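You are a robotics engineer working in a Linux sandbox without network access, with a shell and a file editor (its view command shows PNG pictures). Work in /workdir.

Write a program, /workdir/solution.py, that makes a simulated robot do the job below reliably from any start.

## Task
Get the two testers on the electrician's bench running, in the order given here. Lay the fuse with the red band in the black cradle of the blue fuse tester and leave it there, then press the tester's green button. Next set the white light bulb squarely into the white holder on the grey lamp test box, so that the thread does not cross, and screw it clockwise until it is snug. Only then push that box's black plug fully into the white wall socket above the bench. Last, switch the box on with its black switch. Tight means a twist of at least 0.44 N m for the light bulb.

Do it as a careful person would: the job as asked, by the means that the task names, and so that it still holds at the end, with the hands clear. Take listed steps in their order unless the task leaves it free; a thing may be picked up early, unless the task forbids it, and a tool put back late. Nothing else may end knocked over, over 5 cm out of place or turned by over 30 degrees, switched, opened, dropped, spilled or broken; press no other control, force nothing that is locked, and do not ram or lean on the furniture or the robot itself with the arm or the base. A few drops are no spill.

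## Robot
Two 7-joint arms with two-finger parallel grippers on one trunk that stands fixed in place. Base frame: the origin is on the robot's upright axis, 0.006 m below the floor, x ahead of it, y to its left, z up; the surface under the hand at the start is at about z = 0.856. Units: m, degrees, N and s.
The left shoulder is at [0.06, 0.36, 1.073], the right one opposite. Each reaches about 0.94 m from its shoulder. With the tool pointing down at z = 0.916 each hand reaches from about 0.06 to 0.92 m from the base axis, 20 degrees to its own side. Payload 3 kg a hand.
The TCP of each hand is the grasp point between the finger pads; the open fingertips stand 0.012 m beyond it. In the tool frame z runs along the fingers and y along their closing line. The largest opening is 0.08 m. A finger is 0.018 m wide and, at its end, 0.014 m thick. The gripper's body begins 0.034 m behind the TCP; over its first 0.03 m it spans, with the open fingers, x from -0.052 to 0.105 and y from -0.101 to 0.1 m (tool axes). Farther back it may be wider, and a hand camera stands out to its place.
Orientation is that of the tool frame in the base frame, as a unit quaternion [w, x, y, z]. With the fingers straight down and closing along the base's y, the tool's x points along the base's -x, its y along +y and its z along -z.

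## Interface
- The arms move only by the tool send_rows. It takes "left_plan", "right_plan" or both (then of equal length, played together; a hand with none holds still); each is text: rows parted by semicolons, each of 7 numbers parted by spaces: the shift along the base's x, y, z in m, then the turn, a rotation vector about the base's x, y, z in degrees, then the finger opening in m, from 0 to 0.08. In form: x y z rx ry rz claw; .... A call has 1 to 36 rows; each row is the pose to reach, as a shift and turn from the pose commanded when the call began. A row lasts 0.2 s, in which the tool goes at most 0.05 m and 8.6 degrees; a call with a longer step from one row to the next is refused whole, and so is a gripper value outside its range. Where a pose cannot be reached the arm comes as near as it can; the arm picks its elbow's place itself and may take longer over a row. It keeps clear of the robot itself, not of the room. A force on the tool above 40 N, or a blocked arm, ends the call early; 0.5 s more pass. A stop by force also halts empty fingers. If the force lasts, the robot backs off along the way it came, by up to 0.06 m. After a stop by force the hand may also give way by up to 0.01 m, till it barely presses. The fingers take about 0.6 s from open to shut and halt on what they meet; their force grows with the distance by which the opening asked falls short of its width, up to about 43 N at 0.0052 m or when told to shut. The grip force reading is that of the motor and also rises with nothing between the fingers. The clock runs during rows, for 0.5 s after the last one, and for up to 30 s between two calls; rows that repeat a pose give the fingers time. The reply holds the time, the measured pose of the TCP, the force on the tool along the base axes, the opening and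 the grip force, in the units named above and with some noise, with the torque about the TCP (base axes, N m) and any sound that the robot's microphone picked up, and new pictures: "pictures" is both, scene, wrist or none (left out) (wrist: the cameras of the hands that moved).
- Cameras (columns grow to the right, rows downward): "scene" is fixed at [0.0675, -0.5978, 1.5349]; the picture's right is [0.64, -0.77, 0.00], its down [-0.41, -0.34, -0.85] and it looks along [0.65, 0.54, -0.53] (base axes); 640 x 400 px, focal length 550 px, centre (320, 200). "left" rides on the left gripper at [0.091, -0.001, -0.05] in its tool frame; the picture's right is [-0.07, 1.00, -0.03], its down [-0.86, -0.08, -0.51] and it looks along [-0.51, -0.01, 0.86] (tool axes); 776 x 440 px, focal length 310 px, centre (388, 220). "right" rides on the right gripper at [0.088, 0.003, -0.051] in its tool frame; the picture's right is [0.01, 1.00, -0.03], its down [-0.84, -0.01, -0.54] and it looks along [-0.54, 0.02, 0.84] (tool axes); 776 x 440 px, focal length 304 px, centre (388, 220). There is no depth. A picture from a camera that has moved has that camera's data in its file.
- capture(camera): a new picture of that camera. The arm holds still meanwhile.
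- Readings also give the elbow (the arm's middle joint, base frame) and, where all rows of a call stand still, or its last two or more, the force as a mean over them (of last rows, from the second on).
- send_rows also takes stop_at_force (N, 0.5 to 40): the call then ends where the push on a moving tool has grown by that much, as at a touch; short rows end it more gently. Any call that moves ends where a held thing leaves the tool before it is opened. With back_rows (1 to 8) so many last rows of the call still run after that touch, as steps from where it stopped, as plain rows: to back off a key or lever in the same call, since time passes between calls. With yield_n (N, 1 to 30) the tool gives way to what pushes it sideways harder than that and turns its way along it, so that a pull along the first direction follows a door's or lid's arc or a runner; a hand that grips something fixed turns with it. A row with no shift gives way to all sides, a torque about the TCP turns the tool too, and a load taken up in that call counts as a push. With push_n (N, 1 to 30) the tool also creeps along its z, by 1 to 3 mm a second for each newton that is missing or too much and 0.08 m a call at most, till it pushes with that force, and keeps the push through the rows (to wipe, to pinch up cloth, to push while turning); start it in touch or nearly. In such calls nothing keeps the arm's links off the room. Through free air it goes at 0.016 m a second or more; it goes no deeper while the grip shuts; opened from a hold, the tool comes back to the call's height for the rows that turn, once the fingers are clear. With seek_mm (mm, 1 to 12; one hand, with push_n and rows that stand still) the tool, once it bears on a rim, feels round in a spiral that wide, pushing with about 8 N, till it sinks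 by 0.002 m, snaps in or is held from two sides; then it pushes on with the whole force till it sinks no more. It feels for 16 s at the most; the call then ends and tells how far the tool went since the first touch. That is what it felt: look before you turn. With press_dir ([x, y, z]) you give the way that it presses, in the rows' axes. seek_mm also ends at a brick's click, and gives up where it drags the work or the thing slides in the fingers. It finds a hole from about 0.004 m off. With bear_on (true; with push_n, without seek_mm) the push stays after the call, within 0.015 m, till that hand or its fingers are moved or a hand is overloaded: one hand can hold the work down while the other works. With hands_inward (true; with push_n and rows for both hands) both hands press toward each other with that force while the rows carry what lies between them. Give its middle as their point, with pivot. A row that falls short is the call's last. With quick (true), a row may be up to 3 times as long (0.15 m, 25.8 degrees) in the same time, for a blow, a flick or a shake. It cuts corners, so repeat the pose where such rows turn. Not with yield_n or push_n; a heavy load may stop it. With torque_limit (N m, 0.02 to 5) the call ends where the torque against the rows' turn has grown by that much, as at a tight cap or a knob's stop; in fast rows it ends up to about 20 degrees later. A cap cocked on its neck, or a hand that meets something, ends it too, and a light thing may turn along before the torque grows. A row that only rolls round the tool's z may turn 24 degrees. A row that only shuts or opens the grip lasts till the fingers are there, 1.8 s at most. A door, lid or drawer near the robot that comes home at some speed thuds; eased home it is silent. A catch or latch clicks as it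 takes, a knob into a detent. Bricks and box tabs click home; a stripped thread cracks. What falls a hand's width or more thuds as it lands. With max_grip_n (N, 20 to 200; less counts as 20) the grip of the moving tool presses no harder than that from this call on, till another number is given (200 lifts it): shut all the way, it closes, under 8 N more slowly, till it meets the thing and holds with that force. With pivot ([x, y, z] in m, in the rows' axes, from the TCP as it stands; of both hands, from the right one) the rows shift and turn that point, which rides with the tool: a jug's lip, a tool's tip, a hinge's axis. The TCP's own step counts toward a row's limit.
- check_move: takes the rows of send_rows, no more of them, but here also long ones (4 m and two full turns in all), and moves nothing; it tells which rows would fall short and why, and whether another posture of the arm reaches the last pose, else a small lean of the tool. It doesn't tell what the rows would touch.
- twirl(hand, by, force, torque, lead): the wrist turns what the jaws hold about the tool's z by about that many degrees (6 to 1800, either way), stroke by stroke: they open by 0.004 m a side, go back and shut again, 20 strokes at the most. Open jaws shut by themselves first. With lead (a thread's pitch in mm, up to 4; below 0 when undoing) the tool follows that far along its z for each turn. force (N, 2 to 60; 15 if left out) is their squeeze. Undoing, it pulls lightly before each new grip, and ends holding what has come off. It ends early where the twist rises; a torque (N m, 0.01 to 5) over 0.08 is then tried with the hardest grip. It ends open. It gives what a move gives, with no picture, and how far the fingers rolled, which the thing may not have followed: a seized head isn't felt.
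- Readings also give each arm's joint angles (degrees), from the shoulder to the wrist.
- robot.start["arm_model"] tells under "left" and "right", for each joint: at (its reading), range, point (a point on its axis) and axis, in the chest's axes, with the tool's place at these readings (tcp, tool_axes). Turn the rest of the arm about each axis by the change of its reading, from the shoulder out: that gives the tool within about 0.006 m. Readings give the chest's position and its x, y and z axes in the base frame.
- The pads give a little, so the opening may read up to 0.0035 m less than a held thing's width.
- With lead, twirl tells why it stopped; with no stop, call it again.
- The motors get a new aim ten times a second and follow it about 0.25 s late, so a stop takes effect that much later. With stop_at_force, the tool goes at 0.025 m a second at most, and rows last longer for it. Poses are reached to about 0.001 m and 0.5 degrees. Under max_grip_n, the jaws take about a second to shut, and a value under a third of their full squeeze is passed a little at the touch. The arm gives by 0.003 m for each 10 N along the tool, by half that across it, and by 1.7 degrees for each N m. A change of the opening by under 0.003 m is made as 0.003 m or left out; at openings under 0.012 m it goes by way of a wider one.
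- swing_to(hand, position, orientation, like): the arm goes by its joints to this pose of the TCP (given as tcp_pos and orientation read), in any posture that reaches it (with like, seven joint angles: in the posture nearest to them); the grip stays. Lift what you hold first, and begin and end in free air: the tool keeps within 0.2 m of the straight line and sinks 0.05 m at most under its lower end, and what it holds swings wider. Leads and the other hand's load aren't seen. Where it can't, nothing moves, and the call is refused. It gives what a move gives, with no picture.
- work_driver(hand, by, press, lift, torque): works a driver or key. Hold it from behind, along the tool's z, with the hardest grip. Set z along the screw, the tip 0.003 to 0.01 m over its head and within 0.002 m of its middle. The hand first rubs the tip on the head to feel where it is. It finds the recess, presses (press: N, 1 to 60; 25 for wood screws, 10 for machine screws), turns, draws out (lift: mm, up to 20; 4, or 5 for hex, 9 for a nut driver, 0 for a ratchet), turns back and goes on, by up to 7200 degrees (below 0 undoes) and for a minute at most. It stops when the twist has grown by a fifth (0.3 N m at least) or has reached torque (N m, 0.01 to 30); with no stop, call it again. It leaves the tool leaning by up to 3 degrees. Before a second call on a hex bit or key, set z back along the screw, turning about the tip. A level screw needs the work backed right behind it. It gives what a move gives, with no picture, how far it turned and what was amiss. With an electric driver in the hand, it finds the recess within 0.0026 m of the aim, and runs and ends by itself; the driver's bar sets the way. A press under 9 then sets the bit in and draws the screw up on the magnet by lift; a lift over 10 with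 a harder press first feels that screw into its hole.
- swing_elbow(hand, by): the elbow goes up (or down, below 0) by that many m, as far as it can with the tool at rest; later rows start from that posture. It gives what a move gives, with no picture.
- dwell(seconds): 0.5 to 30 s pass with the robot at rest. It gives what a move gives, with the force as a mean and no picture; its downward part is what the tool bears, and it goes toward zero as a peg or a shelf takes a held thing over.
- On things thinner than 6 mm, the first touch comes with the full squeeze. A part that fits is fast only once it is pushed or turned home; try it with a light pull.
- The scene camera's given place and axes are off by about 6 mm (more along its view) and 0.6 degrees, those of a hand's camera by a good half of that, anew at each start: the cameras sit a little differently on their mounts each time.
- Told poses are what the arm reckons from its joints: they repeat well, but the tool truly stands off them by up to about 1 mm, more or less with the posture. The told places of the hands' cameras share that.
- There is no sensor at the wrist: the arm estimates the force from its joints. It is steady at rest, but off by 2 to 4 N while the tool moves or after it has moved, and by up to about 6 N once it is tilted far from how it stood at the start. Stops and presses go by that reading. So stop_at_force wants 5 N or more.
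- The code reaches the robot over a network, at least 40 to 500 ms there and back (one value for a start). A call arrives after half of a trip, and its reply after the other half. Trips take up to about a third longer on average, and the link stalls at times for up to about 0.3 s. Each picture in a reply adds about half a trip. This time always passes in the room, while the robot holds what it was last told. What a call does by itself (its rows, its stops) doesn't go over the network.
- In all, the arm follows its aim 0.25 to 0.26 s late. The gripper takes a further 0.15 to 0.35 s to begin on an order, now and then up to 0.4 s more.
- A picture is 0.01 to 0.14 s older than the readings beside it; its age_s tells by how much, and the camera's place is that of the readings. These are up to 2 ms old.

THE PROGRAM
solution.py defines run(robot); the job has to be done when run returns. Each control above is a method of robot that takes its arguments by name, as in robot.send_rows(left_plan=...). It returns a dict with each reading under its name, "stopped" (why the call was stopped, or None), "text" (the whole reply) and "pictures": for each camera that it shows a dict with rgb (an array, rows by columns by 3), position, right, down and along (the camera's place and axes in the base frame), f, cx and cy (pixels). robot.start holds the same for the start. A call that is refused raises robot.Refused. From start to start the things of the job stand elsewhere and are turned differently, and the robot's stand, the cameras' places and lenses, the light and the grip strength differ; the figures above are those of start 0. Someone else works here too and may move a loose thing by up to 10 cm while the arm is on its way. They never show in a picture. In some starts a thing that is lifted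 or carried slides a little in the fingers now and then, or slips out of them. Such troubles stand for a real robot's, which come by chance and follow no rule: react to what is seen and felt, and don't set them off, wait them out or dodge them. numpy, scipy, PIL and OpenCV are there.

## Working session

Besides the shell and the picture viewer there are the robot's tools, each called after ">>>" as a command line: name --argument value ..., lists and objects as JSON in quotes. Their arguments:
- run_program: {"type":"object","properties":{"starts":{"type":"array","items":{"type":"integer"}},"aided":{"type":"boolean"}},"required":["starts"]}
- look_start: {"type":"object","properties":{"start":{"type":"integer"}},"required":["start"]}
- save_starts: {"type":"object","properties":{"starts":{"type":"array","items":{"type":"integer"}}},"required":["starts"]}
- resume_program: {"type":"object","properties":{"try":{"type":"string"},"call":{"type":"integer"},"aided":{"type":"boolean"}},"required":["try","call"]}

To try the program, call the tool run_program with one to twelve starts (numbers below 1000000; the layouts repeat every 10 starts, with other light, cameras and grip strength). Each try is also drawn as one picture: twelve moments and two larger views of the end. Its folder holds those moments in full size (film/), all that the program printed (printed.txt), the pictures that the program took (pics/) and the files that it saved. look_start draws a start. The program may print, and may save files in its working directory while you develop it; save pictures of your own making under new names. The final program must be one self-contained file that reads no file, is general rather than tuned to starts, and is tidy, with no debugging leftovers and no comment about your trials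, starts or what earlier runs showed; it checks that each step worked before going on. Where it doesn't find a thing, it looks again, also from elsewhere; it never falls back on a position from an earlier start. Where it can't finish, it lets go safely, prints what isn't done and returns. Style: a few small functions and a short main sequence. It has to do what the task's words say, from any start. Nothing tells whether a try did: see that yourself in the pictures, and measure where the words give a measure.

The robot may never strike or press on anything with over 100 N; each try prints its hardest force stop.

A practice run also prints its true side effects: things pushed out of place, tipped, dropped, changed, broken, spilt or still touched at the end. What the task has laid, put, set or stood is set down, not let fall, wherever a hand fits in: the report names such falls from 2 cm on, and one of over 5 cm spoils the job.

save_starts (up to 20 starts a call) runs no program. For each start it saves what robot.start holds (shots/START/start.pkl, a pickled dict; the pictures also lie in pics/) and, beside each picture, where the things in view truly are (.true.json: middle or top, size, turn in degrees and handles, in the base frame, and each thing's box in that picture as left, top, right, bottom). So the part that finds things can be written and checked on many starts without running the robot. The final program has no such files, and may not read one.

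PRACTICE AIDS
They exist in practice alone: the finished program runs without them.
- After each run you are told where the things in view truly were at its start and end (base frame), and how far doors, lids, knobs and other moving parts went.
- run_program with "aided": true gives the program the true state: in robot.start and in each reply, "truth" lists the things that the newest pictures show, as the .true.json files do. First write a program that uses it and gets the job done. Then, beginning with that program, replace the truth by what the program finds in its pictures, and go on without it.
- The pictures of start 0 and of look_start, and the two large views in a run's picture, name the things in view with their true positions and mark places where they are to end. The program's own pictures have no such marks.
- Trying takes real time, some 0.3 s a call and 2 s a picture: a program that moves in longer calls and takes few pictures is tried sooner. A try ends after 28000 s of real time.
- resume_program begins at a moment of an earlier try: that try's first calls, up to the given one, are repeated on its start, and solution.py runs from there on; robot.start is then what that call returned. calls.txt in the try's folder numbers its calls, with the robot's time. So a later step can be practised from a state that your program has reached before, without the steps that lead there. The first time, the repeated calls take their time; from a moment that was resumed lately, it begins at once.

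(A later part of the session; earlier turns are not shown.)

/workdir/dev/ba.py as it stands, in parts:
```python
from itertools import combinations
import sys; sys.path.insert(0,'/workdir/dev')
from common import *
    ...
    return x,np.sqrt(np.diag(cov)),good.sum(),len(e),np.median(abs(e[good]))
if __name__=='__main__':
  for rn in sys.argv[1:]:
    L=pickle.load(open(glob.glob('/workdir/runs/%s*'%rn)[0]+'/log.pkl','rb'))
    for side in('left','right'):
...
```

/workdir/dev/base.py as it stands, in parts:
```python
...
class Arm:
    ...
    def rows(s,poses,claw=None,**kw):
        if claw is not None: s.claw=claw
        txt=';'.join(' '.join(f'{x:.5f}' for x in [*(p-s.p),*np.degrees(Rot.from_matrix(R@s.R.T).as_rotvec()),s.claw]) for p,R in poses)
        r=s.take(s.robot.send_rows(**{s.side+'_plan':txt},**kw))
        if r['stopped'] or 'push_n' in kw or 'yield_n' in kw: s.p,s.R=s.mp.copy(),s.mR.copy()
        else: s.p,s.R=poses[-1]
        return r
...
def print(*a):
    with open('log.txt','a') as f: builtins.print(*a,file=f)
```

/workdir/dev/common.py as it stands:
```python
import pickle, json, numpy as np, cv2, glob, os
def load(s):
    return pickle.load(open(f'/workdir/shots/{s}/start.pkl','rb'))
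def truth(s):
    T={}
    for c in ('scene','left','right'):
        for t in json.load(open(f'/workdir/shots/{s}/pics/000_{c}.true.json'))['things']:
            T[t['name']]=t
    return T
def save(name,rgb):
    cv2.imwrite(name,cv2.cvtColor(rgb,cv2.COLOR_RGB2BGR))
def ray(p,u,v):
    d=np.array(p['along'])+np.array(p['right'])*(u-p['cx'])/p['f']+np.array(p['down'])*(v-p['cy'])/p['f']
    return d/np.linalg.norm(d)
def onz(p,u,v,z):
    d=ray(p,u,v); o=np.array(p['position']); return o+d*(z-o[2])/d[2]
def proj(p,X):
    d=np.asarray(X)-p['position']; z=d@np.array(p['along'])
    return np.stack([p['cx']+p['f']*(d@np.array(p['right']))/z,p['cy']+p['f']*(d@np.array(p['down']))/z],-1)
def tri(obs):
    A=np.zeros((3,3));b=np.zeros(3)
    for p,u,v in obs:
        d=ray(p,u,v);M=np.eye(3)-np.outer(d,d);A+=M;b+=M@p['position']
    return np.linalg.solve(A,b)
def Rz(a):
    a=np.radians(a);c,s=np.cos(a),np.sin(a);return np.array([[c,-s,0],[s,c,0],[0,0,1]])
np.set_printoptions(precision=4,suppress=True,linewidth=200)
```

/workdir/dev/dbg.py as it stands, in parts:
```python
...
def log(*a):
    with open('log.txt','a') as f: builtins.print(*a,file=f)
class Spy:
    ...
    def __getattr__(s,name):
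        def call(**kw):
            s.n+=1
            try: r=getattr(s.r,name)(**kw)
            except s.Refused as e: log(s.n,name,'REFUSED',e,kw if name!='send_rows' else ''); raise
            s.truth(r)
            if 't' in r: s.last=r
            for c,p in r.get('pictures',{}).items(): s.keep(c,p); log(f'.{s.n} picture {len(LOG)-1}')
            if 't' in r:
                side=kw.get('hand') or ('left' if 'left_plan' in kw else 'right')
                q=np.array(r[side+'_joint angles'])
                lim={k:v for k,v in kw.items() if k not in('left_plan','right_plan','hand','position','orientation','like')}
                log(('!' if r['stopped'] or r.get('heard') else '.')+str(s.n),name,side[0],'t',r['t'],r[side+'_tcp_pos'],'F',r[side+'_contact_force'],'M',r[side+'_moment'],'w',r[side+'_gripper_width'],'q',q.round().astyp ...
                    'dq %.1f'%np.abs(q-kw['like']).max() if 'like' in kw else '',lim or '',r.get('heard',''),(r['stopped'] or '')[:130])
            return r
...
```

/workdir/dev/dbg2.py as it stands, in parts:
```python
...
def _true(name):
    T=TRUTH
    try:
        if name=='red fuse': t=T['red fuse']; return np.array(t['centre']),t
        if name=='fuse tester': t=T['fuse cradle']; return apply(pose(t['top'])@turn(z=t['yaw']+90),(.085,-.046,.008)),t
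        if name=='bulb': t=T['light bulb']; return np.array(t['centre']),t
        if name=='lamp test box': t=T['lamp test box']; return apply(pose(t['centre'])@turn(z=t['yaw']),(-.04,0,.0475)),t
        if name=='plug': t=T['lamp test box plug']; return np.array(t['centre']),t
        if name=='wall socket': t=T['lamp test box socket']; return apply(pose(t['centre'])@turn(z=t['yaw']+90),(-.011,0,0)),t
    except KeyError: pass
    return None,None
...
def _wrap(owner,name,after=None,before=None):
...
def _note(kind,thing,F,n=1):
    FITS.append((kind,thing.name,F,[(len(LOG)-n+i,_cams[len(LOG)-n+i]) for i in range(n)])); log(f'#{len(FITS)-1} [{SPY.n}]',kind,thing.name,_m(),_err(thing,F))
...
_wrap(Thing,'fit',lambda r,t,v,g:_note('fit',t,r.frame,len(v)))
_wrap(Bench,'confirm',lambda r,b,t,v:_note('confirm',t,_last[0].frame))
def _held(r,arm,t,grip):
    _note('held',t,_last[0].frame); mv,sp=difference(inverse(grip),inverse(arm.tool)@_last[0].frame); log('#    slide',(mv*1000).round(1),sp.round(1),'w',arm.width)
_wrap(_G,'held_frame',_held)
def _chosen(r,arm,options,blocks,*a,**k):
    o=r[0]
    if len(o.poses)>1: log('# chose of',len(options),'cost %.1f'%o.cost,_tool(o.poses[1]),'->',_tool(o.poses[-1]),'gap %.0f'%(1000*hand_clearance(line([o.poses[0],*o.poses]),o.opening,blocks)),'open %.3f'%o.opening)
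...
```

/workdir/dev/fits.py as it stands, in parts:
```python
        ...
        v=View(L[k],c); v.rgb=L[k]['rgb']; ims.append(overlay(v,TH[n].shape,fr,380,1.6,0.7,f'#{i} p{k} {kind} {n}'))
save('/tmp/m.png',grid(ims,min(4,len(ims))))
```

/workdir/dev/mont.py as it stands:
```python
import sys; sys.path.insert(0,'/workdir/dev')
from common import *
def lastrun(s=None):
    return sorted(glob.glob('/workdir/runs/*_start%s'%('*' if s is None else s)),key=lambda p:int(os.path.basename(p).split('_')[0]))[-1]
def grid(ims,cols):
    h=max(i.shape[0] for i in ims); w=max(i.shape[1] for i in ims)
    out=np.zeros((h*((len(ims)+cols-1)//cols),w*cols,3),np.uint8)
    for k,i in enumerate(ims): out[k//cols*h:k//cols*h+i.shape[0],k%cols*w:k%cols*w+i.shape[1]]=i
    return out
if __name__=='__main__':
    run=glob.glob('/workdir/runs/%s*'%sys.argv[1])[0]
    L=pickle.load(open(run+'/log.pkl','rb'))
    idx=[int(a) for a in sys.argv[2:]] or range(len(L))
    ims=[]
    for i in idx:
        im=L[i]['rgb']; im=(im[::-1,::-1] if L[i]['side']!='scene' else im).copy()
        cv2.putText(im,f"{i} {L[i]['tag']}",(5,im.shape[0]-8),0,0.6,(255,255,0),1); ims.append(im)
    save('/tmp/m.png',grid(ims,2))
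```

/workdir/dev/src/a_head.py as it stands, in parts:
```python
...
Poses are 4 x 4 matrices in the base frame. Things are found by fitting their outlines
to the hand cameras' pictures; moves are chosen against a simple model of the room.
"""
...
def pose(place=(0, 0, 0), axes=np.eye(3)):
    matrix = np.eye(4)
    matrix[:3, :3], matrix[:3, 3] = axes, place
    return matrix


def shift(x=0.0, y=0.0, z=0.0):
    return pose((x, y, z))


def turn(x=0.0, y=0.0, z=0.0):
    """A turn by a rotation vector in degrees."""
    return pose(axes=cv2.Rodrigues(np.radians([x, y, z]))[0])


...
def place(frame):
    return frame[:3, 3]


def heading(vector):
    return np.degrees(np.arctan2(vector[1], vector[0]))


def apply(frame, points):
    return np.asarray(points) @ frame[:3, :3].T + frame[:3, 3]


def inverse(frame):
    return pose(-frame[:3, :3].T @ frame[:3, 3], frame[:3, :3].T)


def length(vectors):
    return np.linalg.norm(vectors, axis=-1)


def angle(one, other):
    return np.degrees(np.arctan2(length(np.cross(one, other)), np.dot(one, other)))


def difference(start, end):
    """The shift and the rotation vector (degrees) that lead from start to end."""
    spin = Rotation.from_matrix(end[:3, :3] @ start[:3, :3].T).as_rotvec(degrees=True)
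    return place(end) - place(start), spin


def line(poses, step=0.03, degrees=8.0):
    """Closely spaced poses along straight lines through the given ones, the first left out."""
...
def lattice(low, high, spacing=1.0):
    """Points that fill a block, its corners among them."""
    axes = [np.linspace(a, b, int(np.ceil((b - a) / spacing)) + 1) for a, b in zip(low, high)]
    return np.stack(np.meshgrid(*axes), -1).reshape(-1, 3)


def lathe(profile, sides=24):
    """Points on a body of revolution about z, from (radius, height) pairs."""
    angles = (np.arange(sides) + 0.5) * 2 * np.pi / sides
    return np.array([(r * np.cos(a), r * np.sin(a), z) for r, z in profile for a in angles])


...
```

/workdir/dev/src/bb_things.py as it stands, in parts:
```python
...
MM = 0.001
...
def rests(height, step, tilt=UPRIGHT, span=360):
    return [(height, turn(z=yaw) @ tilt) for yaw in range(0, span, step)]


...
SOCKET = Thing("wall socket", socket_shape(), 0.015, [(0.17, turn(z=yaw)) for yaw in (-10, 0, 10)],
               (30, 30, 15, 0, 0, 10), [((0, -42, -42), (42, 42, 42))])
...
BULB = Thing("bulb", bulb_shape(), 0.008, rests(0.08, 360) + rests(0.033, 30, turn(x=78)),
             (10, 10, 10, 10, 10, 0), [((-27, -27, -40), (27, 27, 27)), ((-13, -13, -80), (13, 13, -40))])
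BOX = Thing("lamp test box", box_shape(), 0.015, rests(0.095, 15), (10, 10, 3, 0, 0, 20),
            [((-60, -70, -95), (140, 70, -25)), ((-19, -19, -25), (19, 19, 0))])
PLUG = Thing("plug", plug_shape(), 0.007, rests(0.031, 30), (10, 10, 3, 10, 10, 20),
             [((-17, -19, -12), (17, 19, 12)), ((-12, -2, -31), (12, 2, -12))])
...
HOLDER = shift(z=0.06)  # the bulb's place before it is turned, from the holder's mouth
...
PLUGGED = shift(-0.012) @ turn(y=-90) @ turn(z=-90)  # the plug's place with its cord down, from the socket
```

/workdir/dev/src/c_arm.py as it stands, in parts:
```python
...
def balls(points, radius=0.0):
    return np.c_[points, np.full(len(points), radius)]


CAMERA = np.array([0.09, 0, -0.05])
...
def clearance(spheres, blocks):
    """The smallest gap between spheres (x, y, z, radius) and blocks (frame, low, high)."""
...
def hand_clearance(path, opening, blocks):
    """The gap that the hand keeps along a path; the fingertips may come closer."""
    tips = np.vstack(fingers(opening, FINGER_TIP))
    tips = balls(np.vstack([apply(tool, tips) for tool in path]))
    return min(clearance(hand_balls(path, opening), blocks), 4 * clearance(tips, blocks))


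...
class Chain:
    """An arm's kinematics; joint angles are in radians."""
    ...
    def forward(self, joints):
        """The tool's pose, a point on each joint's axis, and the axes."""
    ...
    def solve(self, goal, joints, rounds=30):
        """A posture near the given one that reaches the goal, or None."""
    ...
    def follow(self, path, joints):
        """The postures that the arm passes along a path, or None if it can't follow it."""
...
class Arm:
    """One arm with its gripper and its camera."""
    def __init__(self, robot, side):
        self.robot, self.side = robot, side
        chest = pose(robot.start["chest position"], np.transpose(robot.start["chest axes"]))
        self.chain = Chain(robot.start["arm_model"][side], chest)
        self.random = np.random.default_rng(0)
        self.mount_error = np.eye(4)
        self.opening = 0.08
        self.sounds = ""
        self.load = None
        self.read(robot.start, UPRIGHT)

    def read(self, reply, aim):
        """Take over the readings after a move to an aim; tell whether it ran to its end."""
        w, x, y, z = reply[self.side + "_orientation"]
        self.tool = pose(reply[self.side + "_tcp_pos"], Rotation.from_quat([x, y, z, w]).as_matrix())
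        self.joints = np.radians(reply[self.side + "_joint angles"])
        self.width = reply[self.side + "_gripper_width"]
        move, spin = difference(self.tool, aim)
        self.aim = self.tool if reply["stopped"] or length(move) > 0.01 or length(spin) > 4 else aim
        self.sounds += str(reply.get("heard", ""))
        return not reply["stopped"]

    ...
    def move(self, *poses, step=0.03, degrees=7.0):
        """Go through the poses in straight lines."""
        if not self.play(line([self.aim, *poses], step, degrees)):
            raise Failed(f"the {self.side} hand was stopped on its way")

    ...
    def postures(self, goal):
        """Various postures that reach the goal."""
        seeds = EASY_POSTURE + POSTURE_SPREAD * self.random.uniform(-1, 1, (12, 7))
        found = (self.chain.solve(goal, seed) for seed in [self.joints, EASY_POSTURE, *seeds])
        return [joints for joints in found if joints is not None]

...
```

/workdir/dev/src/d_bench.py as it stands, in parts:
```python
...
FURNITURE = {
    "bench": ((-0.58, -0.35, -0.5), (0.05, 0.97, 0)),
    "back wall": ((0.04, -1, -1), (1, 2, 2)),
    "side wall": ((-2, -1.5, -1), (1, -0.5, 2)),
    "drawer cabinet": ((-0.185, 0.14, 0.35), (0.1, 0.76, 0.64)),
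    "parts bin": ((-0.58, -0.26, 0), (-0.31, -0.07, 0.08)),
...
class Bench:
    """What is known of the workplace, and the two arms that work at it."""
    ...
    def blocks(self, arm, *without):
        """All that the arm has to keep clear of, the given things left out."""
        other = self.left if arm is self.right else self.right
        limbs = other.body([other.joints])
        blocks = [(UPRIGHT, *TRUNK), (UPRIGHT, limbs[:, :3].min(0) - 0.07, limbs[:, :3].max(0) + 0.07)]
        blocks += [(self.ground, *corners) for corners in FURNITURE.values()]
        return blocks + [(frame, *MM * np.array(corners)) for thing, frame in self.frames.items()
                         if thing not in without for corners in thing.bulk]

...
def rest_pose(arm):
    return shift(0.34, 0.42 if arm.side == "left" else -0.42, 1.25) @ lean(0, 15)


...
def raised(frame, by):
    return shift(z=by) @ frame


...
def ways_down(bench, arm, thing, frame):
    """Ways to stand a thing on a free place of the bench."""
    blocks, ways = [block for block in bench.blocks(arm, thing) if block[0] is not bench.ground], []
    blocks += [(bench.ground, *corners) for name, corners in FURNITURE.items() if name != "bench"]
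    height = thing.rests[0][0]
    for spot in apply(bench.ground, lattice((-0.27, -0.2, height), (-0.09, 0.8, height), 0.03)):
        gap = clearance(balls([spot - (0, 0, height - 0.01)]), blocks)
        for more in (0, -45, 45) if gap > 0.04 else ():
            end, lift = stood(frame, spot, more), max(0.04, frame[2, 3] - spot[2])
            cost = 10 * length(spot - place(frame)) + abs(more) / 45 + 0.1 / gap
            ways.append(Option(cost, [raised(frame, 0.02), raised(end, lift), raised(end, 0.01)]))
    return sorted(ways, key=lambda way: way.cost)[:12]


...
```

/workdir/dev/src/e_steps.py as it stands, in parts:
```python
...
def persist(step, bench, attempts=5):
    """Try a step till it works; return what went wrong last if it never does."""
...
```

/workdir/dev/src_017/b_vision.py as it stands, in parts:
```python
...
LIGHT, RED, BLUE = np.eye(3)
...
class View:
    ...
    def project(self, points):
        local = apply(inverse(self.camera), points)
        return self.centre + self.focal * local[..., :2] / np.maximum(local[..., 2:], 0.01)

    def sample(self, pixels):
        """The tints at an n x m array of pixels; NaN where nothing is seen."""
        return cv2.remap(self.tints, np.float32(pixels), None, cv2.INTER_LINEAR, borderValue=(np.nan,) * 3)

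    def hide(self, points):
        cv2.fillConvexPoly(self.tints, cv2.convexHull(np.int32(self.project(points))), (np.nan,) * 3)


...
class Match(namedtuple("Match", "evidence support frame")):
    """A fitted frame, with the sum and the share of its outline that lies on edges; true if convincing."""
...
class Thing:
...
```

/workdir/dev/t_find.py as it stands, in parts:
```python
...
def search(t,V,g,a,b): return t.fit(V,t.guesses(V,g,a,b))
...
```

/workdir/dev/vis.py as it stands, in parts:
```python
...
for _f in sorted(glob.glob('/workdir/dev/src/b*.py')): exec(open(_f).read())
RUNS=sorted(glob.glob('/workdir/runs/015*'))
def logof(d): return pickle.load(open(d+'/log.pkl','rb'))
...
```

```bash
cd /workdir && cat > dev/sub.py <<'E'
def sub(f,a,b):
    import glob
    p,=glob.glob('/workdir/dev/src/'+f+'_*'); s=open(p).read(); assert s.count(a)==1,(f,a,s.count(a)); open(p,'w').write(s.replace(a,b))
def redef(f,name,text):
    """replace a top-level def or a method (text given with its indentation)"""
    import glob,re
    p,=glob.glob('/workdir/dev/src/'+f+'_*'); s=open(p).read()
    m,=re.finditer(r'^( *)def %s\('%name,s,re.M); ind=len(m.group(1))
    e=re.compile(r'\n+(?= {0,%d}\S)|\n*\Z'%ind).search(s,m.end())
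    open(p,'w').write(s[:m.start()]+text.strip('\n')+s[e.start():] if text else s[:m.start()]+s[e.end():])
E
python3 - <<'E'
import sys; sys.path.insert(0,'/workdir/dev')
from sub import *
sub('b','''    def hide(self, points):''','''    def glows(self, middle):
        """Whether the glass round a place is bright and without any shading."""
        light = self.sample(self.project(middle + lathe([(0.014, -0.005), (0.014, 0.012)]))[None])[0] @ LIGHT
        light = light[np.isfinite(light)]
        return len(light) > 20 and light.mean() > 1.3 and light.std() < 0.025 * light.mean()

    def hide(self, points):''')
sub('d','''    blocks, ways = [block for block in bench.blocks(arm, thing) if block[0] is not bench.ground], []
    blocks += [(bench.ground, *corners) for name, corners in FURNITURE.items() if name != "bench"]
    height = thing.rests[0][0]
''','''    blocks, height, ways = bench.blocks(arm, thing, "bench"), thing.rests[0][0], []
''')
sub('d','''for corners in FURNITURE.values()]''','''for name, corners in FURNITURE.items() if name not in without]''')
s=open('/workdir/dev/dbg2.py').read()
a=s.index('def _held'); b=s.index('def _chosen')
s=s[:a]+'''_grip=[None]
def _held(r,arm):
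    t,grip=arm.load[0],_grip[0]
    _note('held',t,_last[0].frame); mv,sp=difference(inverse(grip),inverse(arm.tool)@_last[0].frame); log('#    slide',(mv*1000).round(1),sp.round(1),'w',arm.width)
_wrap(_G,'check_load',_held,lambda arm:_grip.__setitem__(0,arm.load[1]))
_wrap(_G,'screw',lambda r,*a:log('# screwed %.0f'%r))
def _glow(r,v,m):
    l=v.sample(v.project(m+lathe([(0.014,-0.005),(0.014,0.012)]))[None])[0]@LIGHT; l=l[np.isfinite(l)]; log('# glows',r,len(l),'%.2f %.3f'%(l.mean(),l.std()/l.mean()))
_wrap(View,'glows',_glow)
'''+s[b:]
s=s.replace("""_wrap(Bench,'confirm',lambda r,b,t,v:_note('confirm',t,_last[0].frame))""","""_confirm=Bench.confirm
def _c(b,t,v):
    try: return _confirm(b,t,v)
    finally: _note('confirm',t,_last[0].frame)
Bench.confirm=_c""")
open('/workdir/dev/dbg2.py','w').write(s)
E
cat > dev/plan.py <<'E'
"""offline planner test: python3 dev/plan.py STEP[,STEP] START|rN ...   (kinematic fake robot, true frames)"""
import sys,time; sys.path.insert(0,'/workdir/dev')
import os; os.environ['OMP_NUM_THREADS']=os.environ['OPENBLAS_NUM_THREADS']='1'
from common import *
for _f in ('a','b','bb','c','d','e'): exec(open(glob.glob('/workdir/dev/src/%s_*'%_f)[0]).read())
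def layouts():
    if os.path.exists('/workdir/dev/layouts.pkl'): return pickle.load(open('/workdir/dev/layouts.pkl','rb'))
    out={}
    for d in glob.glob('/workdir/runs/015*'):
        T=pickle.load(open(d+'/log.pkl','rb'))[-1]['truth']; t=T['lamp test box socket']
        G=pose(t['centre'])@turn(z=t['yaw']+90)@shift(-.011,0,-.17); z=G[2,3]; F={}
        t=T['red fuse']; F['FUSE']=pose(t['centre'])@turn(z=t['yaw'])
        t=T['fuse cradle']; F['TESTER']=pose(t['top'])@turn(z=t['yaw']+90)@shift(.085,-.046,.008)
        t=T['light bulb']; F['BULB']=shift(*t['centre'][:2],z+.08)
        t=T['lamp test box']; F['BOX']=pose(t['centre'])@turn(z=t['yaw'])@shift(-.04,0,.0475)
        t=T['lamp test box plug']; F['PLUG']=pose(t['centre'])@turn(z=t['yaw'])@shift(z=.0095)
        out[int(d.split('start')[1])%10]={k:inverse(G)@v for k,v in F.items()}
    pickle.dump(out,open('/workdir/dev/layouts.pkl','wb')); return out
LAY=layouts()
def case(name):
    if name[0]!='r':
        t=truth(name)['lamp test box socket']; F=dict(LAY[int(name)%10])
        return pose(t['centre'])@turn(z=t['yaw']+90)@shift(-.011,0,-.17),F
    r=np.random.default_rng(int(name[1:])); u=r.uniform; yaw=u(-7,7)
    G=shift(u(.79,.92)+yaw*.008,u(-.47,-.36)+yaw*.016,u(.84,.865))@turn(z=yaw); F=dict(LAY[r.integers(10)])
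    while True:
        B=shift(u(-.21,-.07),u(.03,.33),.095)@turn(z=u(-180,180) if os.environ.get('ANY') else u(-185,15))@shift(-.04); c=apply(B,lattice((-.06,-.07,0),(.14,.07,0)))
        if c[:,0].max()>.035 or c[:,0].min()<-.315 or c[:,1].max()>.44: continue
        bl=[(B,*MM*np.array(BOX.bulk[0]))]; ex=apply(B,(.14,0,-.064))
        P=shift(u(-.24,-.02) if u()<.5 else u(-.045,-.02),u(-.2,.3),.031)@turn(z=u(-180,180))@turn(x=r.choice([0,0,u(-20,20)]))
        if clearance(balls([place(P)]),bl)<.045 or not .08<length(place(P)-ex)<.32: continue
        U=shift(u(-.3,-.05),u(-.1,.45),.08)
        if clearance(balls([place(U)-(0,0,.03)]),bl)<.06 or length(place(U-P)[:2])<.09: continue
        F.update(BOX=B,PLUG=P,BULB=U); return G,F
class Fake:
    class Refused(Exception): pass
    def __init__(s):
        s.start=load(0); s.r={k:v for k,v in s.start.items() if k!='pictures'}; s.n=0
        s.ch={d:Chain(s.start['arm_model'][d],pose(s.start['chest position'])) for d in('left','right')}; s.cmd={d:s.ch[d].forward(np.radians(s.r[d+'_joint angles']))[0] for d in s.ch}
        for d in s.ch: s.put(d,np.radians(s.r[d+'_joint angles']))
        s.start=dict(s.r)
    def put(s,d,q,stopped=None):
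        T=s.ch[d].forward(q)[0]; x,y,z,w=Rotation.from_matrix(T[:3,:3]).as_quat(); s.n+=1
        s.r.update({d+'_joint angles':np.degrees(q),d+'_tcp_pos':place(T),d+'_orientation':[w,x,y,z],'stopped':stopped,'heard':'click snap'}); return s.r
    def swing_to(s,hand,position,orientation,like): s.cmd[hand]=s.ch[hand].forward(np.radians(like))[0]; return s.put(hand,np.radians(like))
    def send_rows(s,**k):
        d='left' if 'left_plan' in k else 'right'; q=np.radians(s.r[d+'_joint angles']); C=s.cmd[d]
        for row in k[d+'_plan'].split(';'):
            v=np.array(row.split(),float); s.cmd[d]=pose(place(C)+v[:3],(turn(*v[3:6])@C)[:3,:3]); n=s.ch[d].solve(s.cmd[d],q)
            if n is None: say('SHORT')
            else: q=n
        s.r[d+'_gripper_width']=v[6] or s.w
        return s.put(d,q)
class Done(Exception): pass
OUT=[]
def say(*a): OUT.append(' '.join(map(str,a)))
class V:
    def __init__(s,arm): s.camera=arm.tool@pose(CAMERA)
    def glows(s,m): return True
Arm.look=lambda a:V(a)
def _tool(T): return '%.0f/%.0f/%+.1f'%(heading(T[:,2]) if T[2,2]>-.999 else heading(-T[:,0]),angle(T[:3,2],(0,0,-1)),T[2,0])
_choose=Arm.choose
def choose(arm,options,blocks,*a,**k):
    t=time.time(); o,q=_choose(arm,options,blocks,*a,**k)
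    if len(o.poses)>1: say('[c%.1f %s>%s gap%.0f o%.0f n%d %.0fs]'%(o.cost,_tool(o.poses[1]),_tool(o.poses[-1]),1000*hand_clearance(line([o.poses[0],*o.poses]),o.opening,blocks),1000*o.opening,len(o.poses),time.time()-t)); LAST.append((arm,o,q,blocks))
    return o,q
Arm.choose=choose; LAST=[]
TRUE={}
def _fit(thing,views,guesses): return Match(100,.9,TRUE[thing])
Thing.fit=_fit; Thing.guesses=lambda *a:[]
Bench.confirm=lambda b,t,v:b.frames[t]
def check_load(arm): return arm.tool@inverse(arm.load[1]),None
def insert(*a): raise Done
_let=let_go
def let_go(bench,arm):
    t=arm.load[0]; F=arm.tool@inverse(arm.load[1]); F[2,3]=bench.ground[2,3]+t.rests[0][0]; arm.move(F@arm.load[1]); TRUE[t]=F; F=inverse(bench.ground)@F; say('put',place(F)[:2].round(2),'%.0f'%heading(F[:,0])); _let(bench,arm)
def test(name,step):
    G,F=case(name); robot=Fake(); b=Bench(robot); b.ground=G; OUT.clear(); LAST.clear()
    TRUE.update({globals()[k]:G@v for k,v in F.items()}); TRUE[SOCKET]=G@shift(z=.17)
    if step in('plug','switch'): TRUE[BULB]=TRUE[BOX]@HOLDER
    if step=='switch': TRUE[PLUG]=TRUE[SOCKET]@PLUGGED
    r=np.random.default_rng(abs(int(name.lstrip('r'))))
    if step=='lying': h,t=BULB.rests[1+r.integers(12)]; TRUE[BULB]=raised(pose(place(TRUE[BULB])),h-.08)@t
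    b.frames=dict(TRUE); robot.w=dict(fuse=.0155,bulb=.057,lying=.057,plug=.04,switch=.013,button=0)[step]
    for a in(b.left,b.right): a.move(rest_pose(a))
    f=dict(fuse=lay_the_fuse,button=press_the_button,bulb=fit_the_bulb,lying=fit_the_bulb,plug=plug_in,switch=switch_on)[step]
    def g(b):
        try: f(b)
        except Failed as e: say('FAILED:',e); raise
    t=time.time()
    try: ok=not persist(g,b,3)
    except Done: ok=True
    d=lambda k:'%s(%.2f,%.2f,%.0f)'%(k.lower(),*place(F[k])[:2],heading(F[k][:,0]))
    print('ok ' if ok else 'BAD',name,step,*(map(d,('BOX','PLUG','BULB')) if not ok or os.environ.get('V') else ()),*OUT,'calls',robot.n,'%.0fs'%(time.time()-t),flush=True); return b
if __name__=='__main__':
    for step in sys.argv[1].split(','):
        for n in sys.argv[2:]: test(n,step)
E
python3 -c "
import sys; sys.path.insert(0,'dev')
from plan import *
for k in sorted(LAY): print(k,place(LAY[k]['BULB']).round(2))"
(python3 dev/plan.py plug,switch 0 1 2 3 4 5 6 7 8 9 19 > /tmp/p1.txt 2>&1 & python3 dev/plan.py fuse,bulb 0 1 2 3 4 5 6 7 8 9 19 > /tmp/p2.txt 2>&1; wait); cat /tmp/p1.txt /tmp/p2.txt
```

```text
0 [-0.26  0.4   0.08]
1 [-0.28  0.38  0.08]
2 [-0.29  0.39  0.08]
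3 [-0.27  0.38  0.08]
4 [-0.27  0.36  0.08]
5 [-0.29  0.38  0.08]
6 [-0.27  0.4   0.08]
7 [-0.25  0.37  0.08]
8 [-0.26  0.4   0.08]
9 [-0.27  0.37  0.08]
ok  0 plug [c0.9 62/30/+0.5>7/60/-0.9 gap18 o56 n6 5s] [c0.1 7/60/-0.9>7/60/-0.9 gap24 o50 n4 0s] calls 25 7s
ok  1 plug [c8.7 29/50/+0.8>29/50/+0.8 gap16 o56 n5 2s] FAILED: the right hand finds no clear way [c1.5 29/50/+0.8>29/50/+0.8 gap9 o50 n3 0s] put [-0.09  0.06] -59 [c4.1 -21/40/+0.6>-35/114/+0.5 gap11 o68 n6 4s] [c0.1 -35/114/+0.5>-35/114/+0.5 gap11 o50 n4 0s] calls 59 10s
ok  2 plug [c6.9 -51/0/-0.0>-51/0/-0.0 gap55 o56 n5 2s] FAILED: the right hand finds no clear way [c0.9 -51/0/-0.0>-51/0/-0.0 gap58 o50 n3 0s] put [-0.12 -0.17] -135 [c3.9 79/30/-0.5>18/71/+0.6 gap23 o68 n6 2s] [c0.1 18/71/+0.6>18/71/+0.6 gap23 o50 n4 0s] calls 52 8s
BAD 3 plug box(-0.16,0.19,-1) plug(-0.03,0.07,116) bulb(-0.27,0.38,3) FAILED: the right hand finds no clear way FAILED: the right hand finds no clear way FAILED: the right hand finds no clear way calls 56 15s
ok  4 plug [c11.4 -21/40/-0.6>-21/40/-0.6 gap5 o68 n5 2s] FAILED: the right hand finds no clear way [c1.5 -21/40/-0.6>-21/40/-0.6 gap16 o50 n3 0s] put [-0.09  0.06] 14 [c4.1 -21/40/+0.6>-28/66/-0.5 gap14 o68 n6 4s] [c0.1 -28/66/-0.5>-28/66/-0.5 gap14 o50 n4 0s] calls 67 11s
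ok  5 plug [c7.1 138/0/-0.0>138/0/-0.0 gap18 o56 n5 6s] FAILED: the right hand finds no clear way [c1.2 138/0/-0.0>138/0/-0.0 gap39 o50 n3 0s] put [-0.19 -0.11] 52 [c0.9 -42/30/-0.5>-4/60/+0.9 gap18 o56 n6 7s] [c0.1 -4/60/+0.9>-4/60/+0.9 gap24 o50 n4 0s] calls 55 16s
BAD 6 plug box(-0.16,0.12,2) plug(-0.08,-0.01,-88) bulb(-0.27,0.40,2) [c11.6 50/50/+0.8>50/50/+0.8 gap18 o68 n5 2s] FAILED: the right hand finds no clear way [c1.4 50/50/+0.8>50/50/+0.8 gap33 o50 n3 0s] put [-0.09 -0.05] -88 [c7.0 -0/0/+0.0>-0/0/-0.0 gap7 o56 n5 3s] FAILED: the right hand finds no clear way [c1.1 -0/0/-0.0>-0/0/-0.0 gap37 o50 n3 0s] put [-0.09 -0.08] -88 [c6.8 -0/0/+0.0>-0/0/-0.0 gap34 o56 n5 4s] FAILED: the right hand finds no clear way [c1.0 -0/0/-0.0>-0/0/-0.0 gap37 o50 n3 0s] put [-0.09 -0.08] -88 calls 71 13s
BAD 7 plug box(-0.07,0.28,-122) plug(-0.03,0.07,-18) bulb(-0.25,0.37,-5) FAILED: the right hand finds no clear way FAILED: the right hand finds no clear way FAILED: the right hand finds no clear way calls 54 10s
BAD 8 plug box(-0.17,0.04,10) plug(-0.03,0.18,115) bulb(-0.26,0.40,2) FAILED: the right hand finds no clear way FAILED: the right hand finds no clear way FAILED: the right hand finds no clear way calls 58 12s
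ok  9 plug [c4.1 21/40/+0.6>39/66/-0.5 gap24 o68 n6 3s] [c0.1 39/66/-0.5>39/66/-0.5 gap24 o50 n4 0s] calls 26 5s
ok  19 plug [c3.9 21/30/-0.5>30/71/+0.6 gap24 o68 n6 3s] [c0.1 30/71/+0.6>30/71/+0.6 gap24 o50 n4 0s] calls 20 5s
ok  0 switch [c0.2 97/50/+0.8>97/10/+0.2 gap13 o30 n6 0s] calls 38 2s
ok  1 switch [c1.5 5/43/+0.6>71/14/-0.0 gap9 o30 n6 0s] calls 49 2s
ok  2 switch [c0.0 -88/40/+0.6>92/0/+0.0 gap6 o30 n6 0s] calls 30 2s
BAD 3 switch box(-0.16,0.19,-1) plug(-0.03,0.07,116) bulb(-0.27,0.38,3) FAILED: the right hand finds no clear way FAILED: the right hand finds no clear way FAILED: the right hand finds no clear way calls 21 3s
ok  4 switch [c0.2 -46/50/+0.8>-46/10/+0.2 gap9 o30 n6 0s] calls 49 3s
ok  5 switch [c0.0 42/40/+0.6>-138/0/+0.0 gap12 o30 n6 0s] FAILED: the right hand finds no clear way [c0.0 42/40/+0.6>-138/0/+0.0 gap12 o30 n6 0s] calls 67 5s
BAD 6 switch box(-0.16,0.12,2) plug(-0.08,-0.01,-88) bulb(-0.27,0.40,2) FAILED: the right hand finds no clear way FAILED: the right hand finds no clear way FAILED: the right hand finds no clear way calls 26 3s
ok  7 switch [c0.2 -27/50/+0.8>-27/10/+0.2 gap12 o30 n6 0s] calls 46 3s
BAD 8 switch box(-0.17,0.04,10) plug(-0.03,0.18,115) bulb(-0.26,0.40,2) FAILED: the right hand finds no clear way FAILED: the right hand finds no clear way FAILED: the right hand finds no clear way calls 21 3s
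BAD 9 switch box(-0.20,0.19,-86) plug(-0.05,-0.12,155) bulb(-0.27,0.37,-6) FAILED: the right hand finds no clear way FAILED: the right hand finds no clear way FAILED: the right hand finds no clear way calls 26 3s
BAD 19 switch box(-0.20,0.19,-86) plug(-0.05,-0.12,155) bulb(-0.27,0.37,-6) FAILED: the right hand finds no clear way FAILED: the right hand finds no clear way FAILED: the right hand finds no clear way calls 26 3s
ok  0 fuse [c1.7 -89/15/-0.3>-174/15/-0.3 gap8 o64 n6 1s] [c0.3 -174/15/-0.3>-174/15/-0.3 gap8 o26 n4 0s] calls 21 2s
ok  1 fuse [c0.3 -121/0/-0.0>-94/0/-0.0 gap16 o36 n6 1s] [c0.3 -94/0/-0.0>-94/0/-0.0 gap16 o26 n4 0s] calls 21 2s
ok  2 fuse [c0.3 -167/0/-0.0>-90/0/-0.0 gap14 o36 n6 1s] [c0.3 -90/0/-0.0>-90/0/-0.0 gap16 o26 n4 0s] calls 21 3s
ok  3 fuse [c1.3 -15/0/-0.0>-5/0/-0.0 gap14 o64 n6 1s] [c0.3 175/0/-0.0>175/0/-0.0 gap14 o26 n4 0s] calls 22 3s
ok  4 fuse [c1.1 -133/30/-0.5>-85/30/-0.5 gap3 o36 n6 1s] [c0.3 -85/30/-0.5>-85/30/-0.5 gap4 o26 n4 0s] calls 21 2s
ok  5 fuse [c0.3 -27/0/-0.0>-95/0/-0.0 gap16 o36 n6 1s] [c0.3 -95/0/-0.0>-95/0/-0.0 gap16 o26 n4 0s] calls 22 4s
ok  6 fuse [c0.3 -111/0/-0.0>-95/0/-0.0 gap6 o36 n6 1s] [c0.3 -95/0/-0.0>-95/0/-0.0 gap16 o26 n4 0s] calls 21 2s
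ok  7 fuse [c0.3 54/0/-0.0>94/0/-0.0 gap11 o36 n6 1s] [c0.3 94/0/-0.0>94/0/-0.0 gap16 o26 n4 0s] calls 21 3s
ok  8 fuse [c0.3 -7/0/-0.0>-90/0/-0.0 gap16 o36 n6 1s] [c0.3 -90/0/-0.0>-90/0/-0.0 gap16 o26 n4 0s] calls 21 3s
ok  9 fuse [c1.7 -116/15/-0.3>-173/15/-0.3 gap8 o64 n6 1s] [c0.3 -173/15/-0.3>-173/15/-0.3 gap8 o26 n4 0s] calls 18 3s
ok  19 fuse [c1.7 -116/15/+0.3>-173/15/+0.3 gap8 o64 n6 1s] [c0.3 -173/15/+0.3>-173/15/+0.3 gap8 o26 n4 0s] calls 25 2s
ok  0 bulb [c1.8 0/30/-0.5>-60/30/-0.5 gap23 o80 n7 13s] [c1.0 0/30/-0.5>-60/30/-0.5 gap23 o67 n5 0s] calls 23 14s
ok  1 bulb [c4.5 -0/70/+0.9>-35/70/+0.9 gap9 o80 n7 38s] [c1.7 0/70/+0.9>-35/70/+0.9 gap29 o67 n5 0s] calls 21 40s
ok  2 bulb [c2.0 0/40/-0.6>-60/40/-0.6 gap13 o80 n7 18s] [c1.0 0/40/-0.6>-60/40/-0.6 gap13 o67 n5 0s] calls 22 19s
ok  3 bulb [c2.5 90/60/-0.9>30/60/-0.9 gap12 o80 n7 18s] [c1.0 90/60/-0.9>30/60/-0.9 gap14 o67 n5 0s] calls 26 20s
ok  4 bulb [c3.9 90/60/-0.9>-5/60/-0.9 gap12 o80 n7 17s] [c2.4 30/60/-0.9>-5/60/-0.9 gap17 o67 n5 0s] calls 24 18s
ok  5 bulb [c1.8 0/30/-0.5>-60/30/-0.5 gap22 o80 n7 13s] [c1.0 0/30/-0.5>-60/30/-0.5 gap22 o67 n5 0s] calls 24 14s
ok  6 bulb [c2.7 0/40/-0.6>-35/40/-0.6 gap14 o80 n7 18s] [c1.7 0/40/-0.6>-35/40/-0.6 gap21 o67 n5 0s] calls 26 19s
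ok  7 bulb [c3.2 90/60/-0.9>-30/60/-0.9 gap12 o80 n7 18s] [c1.7 30/60/-0.9>-30/60/-0.9 gap17 o67 n5 0s] calls 37 19s
ok  8 bulb [c2.0 30/40/-0.6>-30/40/-0.6 gap13 o80 n7 17s] [c1.0 30/40/-0.6>-30/40/-0.6 gap13 o67 n5 0s] calls 18 19s
ok  9 bulb [c1.8 0/30/-0.5>-60/30/-0.5 gap12 o80 n7 15s] [c1.0 0/30/-0.5>-60/30/-0.5 gap12 o67 n5 0s] calls 24 16s
ok  19 bulb [c1.8 0/30/-0.5>-60/30/-0.5 gap12 o80 n7 14s] [c1.0 0/30/-0.5>-60/30/-0.5 gap12 o67 n5 0s] calls 20 16s
```

```bash
cd /workdir && cat > dev/why.py <<'E'
import sys; sys.path.insert(0,'/workdir/dev')
import plan
from plan import *
from collections import Counter
def names(blocks):
    out=[]
    for f,lo,hi in blocks:
        n=[k for k,c in FURNITURE.items() if np.allclose(c[0],lo)]+[t.name for t in TRUE for c in t.bulk if np.allclose(MM*np.array(c[0]),lo)]
        out.append(n[0] if n else 'robot')
    return out
prev=Arm.choose
def why(arm,options,blocks,*a,**k):
    if len(options[0].poses)==1:
        try: return prev(arm,options,blocks,*a,**k)
        except Failed: print('look failed'); raise
    N=names(blocks); rows=[]
    for o in options:
        if o.cost>=float(os.environ.get('HI',99)) or o.cost<float(os.environ.get('LO',-9)): continue
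        g=np.array([[hand_clearance([p],o.opening,[b]) for b in blocks] for p in o.poses]); i,j=np.unravel_index(g.argmin(),g.shape)
        rows.append((g.min(),i,N[j],o))
    rows.sort(key=lambda r:-min(r[0],.02)+.002*r[3].cost)
    for g,i,n,o in rows[:int(os.environ.get('N',6))]:
        path=line([o.poses[0],*o.poses]); res=Counter()
        for s in arm.postures(path[0]):
            P=arm.chain.follow(path,s)
            if P is None: res['stuck']+=1
            else:
                L=np.vstack([*map(arm.chain.limbs,P)]); c=[clearance(L,[b]) for b in blocks]; res['ok' if min(c)>.005 else N[np.argmin(c)]]+=1
        print('  c%.1f o%.0f'%(o.cost,o.opening*1000),plan._tool(o.poses[1]),plan._tool(o.poses[-1]),'gap %.0f at %d/%d'%(g*1000,i,len(o.poses)),n,'path %.0f'%(1000*hand_clearance(path,o.opening,blocks)),dict(res))
    raise Done
Arm.choose=why
for n in sys.argv[2:]: test(n,sys.argv[1])
E
V=1 python3 dev/why.py switch 3 6 8 9
```

```text
  c0.5 o30 86/60/+0.9 86/20/+0.3 gap -3 at 5/6 wall socket path -6 {'drawer cabinet': 7, 'ok': 6}
  c1.8 o30 69/52/+0.8 34/17/+0.2 gap -6 at 3/6 wall socket path -6 {'bulb': 8, 'ok': 2}
  c0.2 o30 86/50/+0.8 86/10/+0.2 gap -9 at 0/6 wall socket path -9 {'drawer cabinet': 7, 'ok': 1}
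  c2.0 o30 72/62/+0.8 55/24/+0.3 gap -8 at 4/6 wall socket path -8 {'ok': 11}
  c3.0 o30 47/50/-0.6 -0/29/+0.0 gap -10 at 1/6 bench path -10 {'bulb': 8, 'parts bin': 1}
  c3.0 o30 47/50/+0.6 -0/29/-0.0 gap -10 at 1/6 bench path -10 {'bulb': 10}
ok  3 switch box(-0.16,0.19,-1) plug(-0.03,0.07,116) bulb(-0.27,0.38,3) calls 9 2s
  c1.8 o30 62/33/-0.5 -33/18/+0.2 gap -12 at 3/6 wall socket path -12 {'bulb': 11}
  c1.8 o30 62/33/+0.5 -33/18/-0.2 gap -12 at 3/6 wall socket path -12 {'bulb': 10}
  c1.5 o30 68/43/-0.6 2/14/+0.0 gap -13 at 4/6 wall socket path -13 {'bulb': 9, 'ok': 1}
  c1.5 o30 68/43/+0.6 2/14/-0.0 gap -13 at 4/6 wall socket path -13 {'bulb': 9}
  c3.0 o30 51/50/-0.6 4/29/+0.0 gap -10 at 1/6 bench path -10 {'bulb': 7, 'parts bin': 2}
  c3.0 o30 51/50/+0.6 4/29/-0.0 gap -10 at 1/6 bench path -10 {'bulb': 11}
ok  6 switch box(-0.16,0.12,2) plug(-0.08,-0.01,-88) bulb(-0.27,0.40,2) calls 10 2s
  c3.0 o30 59/50/+0.6 12/29/-0.0 gap -6 at 1/6 bench path -6 {'bulb': 10}
  c3.2 o30 50/42/-0.5 -8/31/+0.2 gap -8 at 5/6 lamp test box path -8 {'bulb': 8, 'parts bin': 1}
  c1.8 o30 81/52/+0.8 46/17/+0.2 gap -11 at 5/6 wall socket path -13 {}
  c3.0 o30 59/50/-0.6 12/29/+0.0 gap -9 at 1/6 bench path -9 {'bulb': 10, 'ok': 1}
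  c3.2 o30 50/42/+0.5 -8/31/-0.2 gap -9 at 5/6 lamp test box path -9 {'bulb': 11}
  c3.2 o30 66/58/+0.7 32/30/+0.1 gap -9 at 1/6 bench path -9 {'bulb': 11}
ok  8 switch box(-0.17,0.04,10) plug(-0.03,0.18,115) bulb(-0.26,0.40,2) calls 9 2s
  c0.2 o30 10/30/+0.5 -170/10/-0.2 gap 0 at 1/6 stock at the front path 0 {'ok': 2, 'stuck': 12}
  c0.5 o30 10/20/-0.3 -170/20/+0.3 gap -5 at 5/6 lamp test box path -5 {'ok': 8, 'stuck': 5, 'robot': 1}
  c1.8 o30 -18/33/+0.5 -113/18/-0.2 gap -5 at 1/6 stock at the front path -5 {'ok': 8, 'stuck': 3}
  c1.8 o30 38/33/+0.5 133/18/-0.2 gap -5 at 1/6 stock at the front path -5 {'stuck': 9, 'ok': 3}
  c0.0 o30 10/40/+0.6 -170/0/+0.0 gap -12 at 1/6 stock at the front path -12 {'stuck': 1}
  c0.2 o30 10/50/+0.8 10/10/+0.2 gap -13 at 1/6 stock at the front path -16 {'ok': 1}
ok  9 switch box(-0.20,0.19,-86) plug(-0.05,-0.12,155) bulb(-0.27,0.37,-6) calls 10 2s
```

```bash
cd /workdir && (HI=3 N=4 V=1 python3 dev/why.py plug 2 5 6 9 1 3 4 7 8 > /tmp/p1.txt & LO=6 N=2 python3 dev/why.py plug 3 7 8 > /tmp/p2.txt; wait); cat /tmp/p1.txt /tmp/p2.txt
cat > /tmp/st.py <<'E'
import sys; sys.path.insert(0,'/workdir/dev')
from common import *
exec(open('/workdir/dev/src/a_head.py').read())
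for s in range(10):
    t=truth(s)['lamp test box socket']; G=pose(t['centre'])@turn(z=t['yaw']+90)@shift(-.011,0,-.17); B={}
    for c in ('scene','left','right'):
        for t in json.load(open(f'/workdir/shots/{s}/pics/000_{c}.true.json'))['things']:
            if 'centre' in t and 'size' in t and any(k in t['name'] for k in('plate','back box','bin')):
                h=np.array(t['size'])/2; B.setdefault(t['name'][:10],[]).append(apply(inverse(G)@pose(t['centre'])@turn(z=t['yaw']),lattice(-h,h)))
    print(s,*[(k,np.vstack(v).min(0)[1].round(3).item(),np.vstack(v).max(0).round(3).tolist()) for k,v in sorted(B.items())])
E
python3 /tmp/st.py
```

```text
  c0.6 o56 129/20/+0.3 -6/70/-0.9 gap -3 at 3/6 bulb path -3 {}
  c0.7 o56 129/20/+0.3 -6/70/-0.9 gap -3 at 3/6 bulb path -3 {}
  c0.6 o56 129/20/+0.3 -6/70/-0.9 gap -17 at 3/7 back wall path -17 {}
  c0.4 o56 129/10/+0.2 -6/80/-1.0 gap -17 at 3/6 bulb path -17 {}
ok  2 plug box(-0.16,0.09,-172) plug(-0.10,-0.18,-135) bulb(-0.29,0.39,6) calls 18 3s
  c0.4 o56 138/10/-0.2 -4/100/-1.0 gap 24 at 1/6 parts bin path 13 {'stuck': 10}
  c0.4 o56 138/10/-0.2 -4/100/-1.0 gap 24 at 1/7 parts bin path 17 {'stuck': 7}
  c0.4 o56 138/10/-0.2 -4/100/-1.0 gap 24 at 1/6 parts bin path 17 {'stuck': 8}
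  c0.4 o56 138/10/-0.2 -4/100/-1.0 gap 24 at 1/7 parts bin path 17 {'stuck': 8}
ok  5 plug box(-0.21,0.18,-44) plug(-0.22,-0.12,52) bulb(-0.29,0.38,4) calls 18 3s
  c0.1 o56 -0/0/-0.0 -2/90/-1.0 gap -9 at 3/6 bulb path -9 {'stuck': 13}
  c0.1 o56 -0/0/-0.0 -2/90/-1.0 gap -9 at 4/7 bulb path -9 {'stuck': 13}
  c0.2 o56 -0/0/-0.0 -2/90/-1.0 gap -9 at 3/6 bulb path -9 {'stuck': 14}
  c0.2 o56 -0/0/-0.0 -2/90/-1.0 gap -9 at 4/7 bulb path -9 {'stuck': 13}
ok  6 plug box(-0.16,0.12,2) plug(-0.08,-0.01,-88) bulb(-0.27,0.40,2) calls 15 3s
  c1.4 o56 71/50/+0.8 6/40/-0.6 gap 5 at 1/6 back wall path 2 {'ok': 8, 'drawer cabinet': 3}
  c1.4 o56 71/50/+0.8 6/40/-0.6 gap 5 at 1/6 back wall path 2 {'ok': 7, 'drawer cabinet': 1}
  c1.1 o56 71/40/-0.6 6/50/+0.8 gap 2 at 1/6 back wall path 1 {'ok': 7, 'stuck': 3}
  c1.1 o56 71/40/+0.6 6/50/-0.8 gap 2 at 1/6 back wall path 1 {'ok': 5, 'drawer cabinet': 3}
ok  9 plug box(-0.20,0.19,-86) plug(-0.05,-0.12,155) bulb(-0.27,0.37,-6) calls 17 3s
  c0.9 o56 29/30/+0.5 -2/120/+0.9 gap -13 at 2/6 wall socket path -17 {'stuck': 7}
  c0.9 o56 29/30/+0.5 -2/120/+0.9 gap -13 at 2/7 wall socket path -17 {'stuck': 4}
  c0.9 o56 29/30/-0.5 -2/120/-0.9 gap -14 at 1/6 wall socket path -17 {'stuck': 12}
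  c0.9 o56 29/30/-0.5 -2/120/-0.9 gap -14 at 1/7 wall socket path -17 {'stuck': 11}
ok  1 plug box(-0.09,0.33,-105) plug(-0.03,0.07,-59) bulb(-0.28,0.38,2) calls 22 3s
  c0.7 o56 23/20/+0.3 -3/70/-0.9 gap -7 at 1/6 back wall path -17 {'stuck': 7}
  c0.9 o56 23/30/+0.5 -3/60/-0.9 gap -11 at 1/6 lamp test box path -20 {'drawer cabinet': 6}
  c0.9 o56 23/30/-0.5 -3/60/+0.9 gap -11 at 1/6 lamp test box path -20 {'drawer cabinet': 3, 'stuck': 4, 'bulb': 3, 'ok': 1}
  c0.9 o56 23/30/+0.5 -3/60/-0.9 gap -11 at 1/6 lamp test box path -16 {'drawer cabinet': 5}
ok  3 plug box(-0.16,0.19,-1) plug(-0.03,0.07,116) bulb(-0.27,0.38,3) calls 32 8s
  c1.4 o56 -71/50/+0.8 5/40/-0.6 gap -27 at 1/6 back wall path -67 {}
  c1.4 o56 -71/50/-0.8 5/40/+0.6 gap -27 at 1/6 back wall path -67 {}
  c1.1 o56 -71/40/+0.6 5/50/-0.8 gap -29 at 1/6 back wall path -63 {}
  c1.1 o56 -71/40/-0.6 5/50/+0.8 gap -29 at 1/6 back wall path -63 {}
ok  4 plug box(-0.06,0.33,-141) plug(-0.02,0.06,14) bulb(-0.27,0.36,-5) calls 22 4s
  c0.4 o56 77/10/-0.2 5/100/-1.0 gap -28 at 1/6 back wall path -29 {}
  c0.4 o56 77/10/-0.2 5/100/-1.0 gap -28 at 1/7 back wall path -30 {}
  c0.4 o56 77/10/+0.2 5/100/+1.0 gap -28 at 1/6 back wall path -29 {}
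  c0.4 o56 77/10/+0.2 5/100/+1.0 gap -28 at 1/7 back wall path -30 {}
ok  7 plug box(-0.07,0.28,-122) plug(-0.03,0.07,-18) bulb(-0.25,0.37,-5) calls 22 3s
  c1.1 o56 23/40/+0.6 -2/50/-0.8 gap -12 at 2/6 drawer cabinet path -41 {'stuck': 7}
  c1.4 o56 23/50/+0.8 -2/40/-0.6 gap -11 at 1/6 lamp test box path -39 {'bulb': 1, 'drawer cabinet': 6, 'stuck': 5}
  c1.4 o56 23/50/+0.8 -2/40/-0.6 gap -11 at 1/6 lamp test box path -34 {'stuck': 7, 'drawer cabinet': 4}
  c1.1 o56 23/40/-0.6 -2/50/+0.8 gap -15 at 0/6 lamp test box path -26 {'bulb': 11, 'stuck': 1}
ok  8 plug box(-0.17,0.04,10) plug(-0.03,0.18,115) bulb(-0.26,0.40,2) calls 23 5s
  c8.2 o56 23/20/+0.3 23/20/+0.3 gap -7 at 1/5 back wall path -7 {'stuck': 1, 'bulb': 1, 'ok': 4, 'drawer cabinet': 1}
  c8.4 o56 23/20/+0.3 23/20/+0.3 gap -7 at 1/5 back wall path -12 {'stuck': 1, 'bulb': 1, 'drawer cabinet': 3}
ok  3 plug calls 32 12s
  c11.5 o68 27/30/-0.5 27/30/-0.5 gap -9 at 1/5 lamp test box path -9 {'ok': 10}
  c11.5 o68 27/30/+0.5 27/30/+0.5 gap -9 at 1/5 lamp test box path -9 {'ok': 3}
ok  7 plug calls 22 8s
  c8.5 o56 23/30/+0.5 23/30/+0.5 gap -1 at 1/5 lamp test box path -1 {'bulb': 4}
  c8.6 o56 23/30/+0.5 23/30/+0.5 gap -1 at 1/5 lamp test box path -1 {'bulb': 2}
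ok  8 plug calls 23 9s
0
1
2
3
4
5
6
7
8
9
```

```bash
cd /workdir && cat > /tmp/top.py <<'E'
import sys; sys.path.insert(0,'/workdir/dev')
from vis import *
ims={}
for d in RUNS:
    L=logof(d); T=L[-1]['truth']; t=T['lamp test box socket']; G=pose(t['centre'])@turn(z=t['yaw']+90)@shift(-.011,0,-.17); s=int(d.split('start')[1])
    c=(np.array(T['lamp test box plug']['centre'])+T['lamp test box']['centre'])/2
    P=[p for p in L if p['side']=='right' and 60<proj(p,c)[0]<716 and 60<proj(p,c)[1]<330]
    p=max(P,key=lambda p:(np.array(p['position'])-c)[2]/length(np.array(p['position'])-c))
    xs,ys=np.meshgrid(np.linspace(.06,-.36,336),np.linspace(.42,-.22,512),indexing='ij')
    X=apply(G,np.dstack([xs,ys,0*xs+.02])); im=cv2.remap(p['rgb'],np.float32(proj(p,X)),None,cv2.INTER_CUBIC)
    for x in np.arange(-.3,.01,.1):
        for y in np.arange(-.2,.41,.1): cv2.circle(im,(int((.42-y)*800),int((.06-x)*800)),3 if abs(x)+abs(y)<.01 else 1,(255,0,0),-1)
    cv2.putText(im,str(s),(5,20),0,.7,(255,255,0),2); ims[s%10]=im
    B={}
    for e in L:
        for t in e['truth'].values():
            if any(k in t['name'] for k in('plate','back box','bin')): B[t['name']]=t
    if s%10==0: print(B)
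save('/tmp/m.png',grid([ims[k] for k in sorted(ims)],3))
E
python3 /tmp/top.py | cut -c1-1200
```

```text
{'double socket plate': {'name': 'double socket plate', 'centre': [0.559, -0.278, 0.861], 'size': [0.146, 0.086, 0.009], 'yaw': -89.0, 'tilt': 0, 'foot_top_z': [0.856, 0.865]}, 'connectors bin': {'name': 'connectors bin', 'centre': [0.562, -0.564, 0.891], 'size': [0.15, 0.2, 0.07], 'yaw': -83.0, 'tilt': 0, 'foot_top_z': [0.856, 0.926]}, 'single back box': {'name': 'single back box', 'centre': [0.514, -0.126, 0.874], 'size': [0.072, 0.072, 0.035], 'yaw': -79.0, 'tilt': 0, 'foot_top_z': [0.856, 0.891]}}
```

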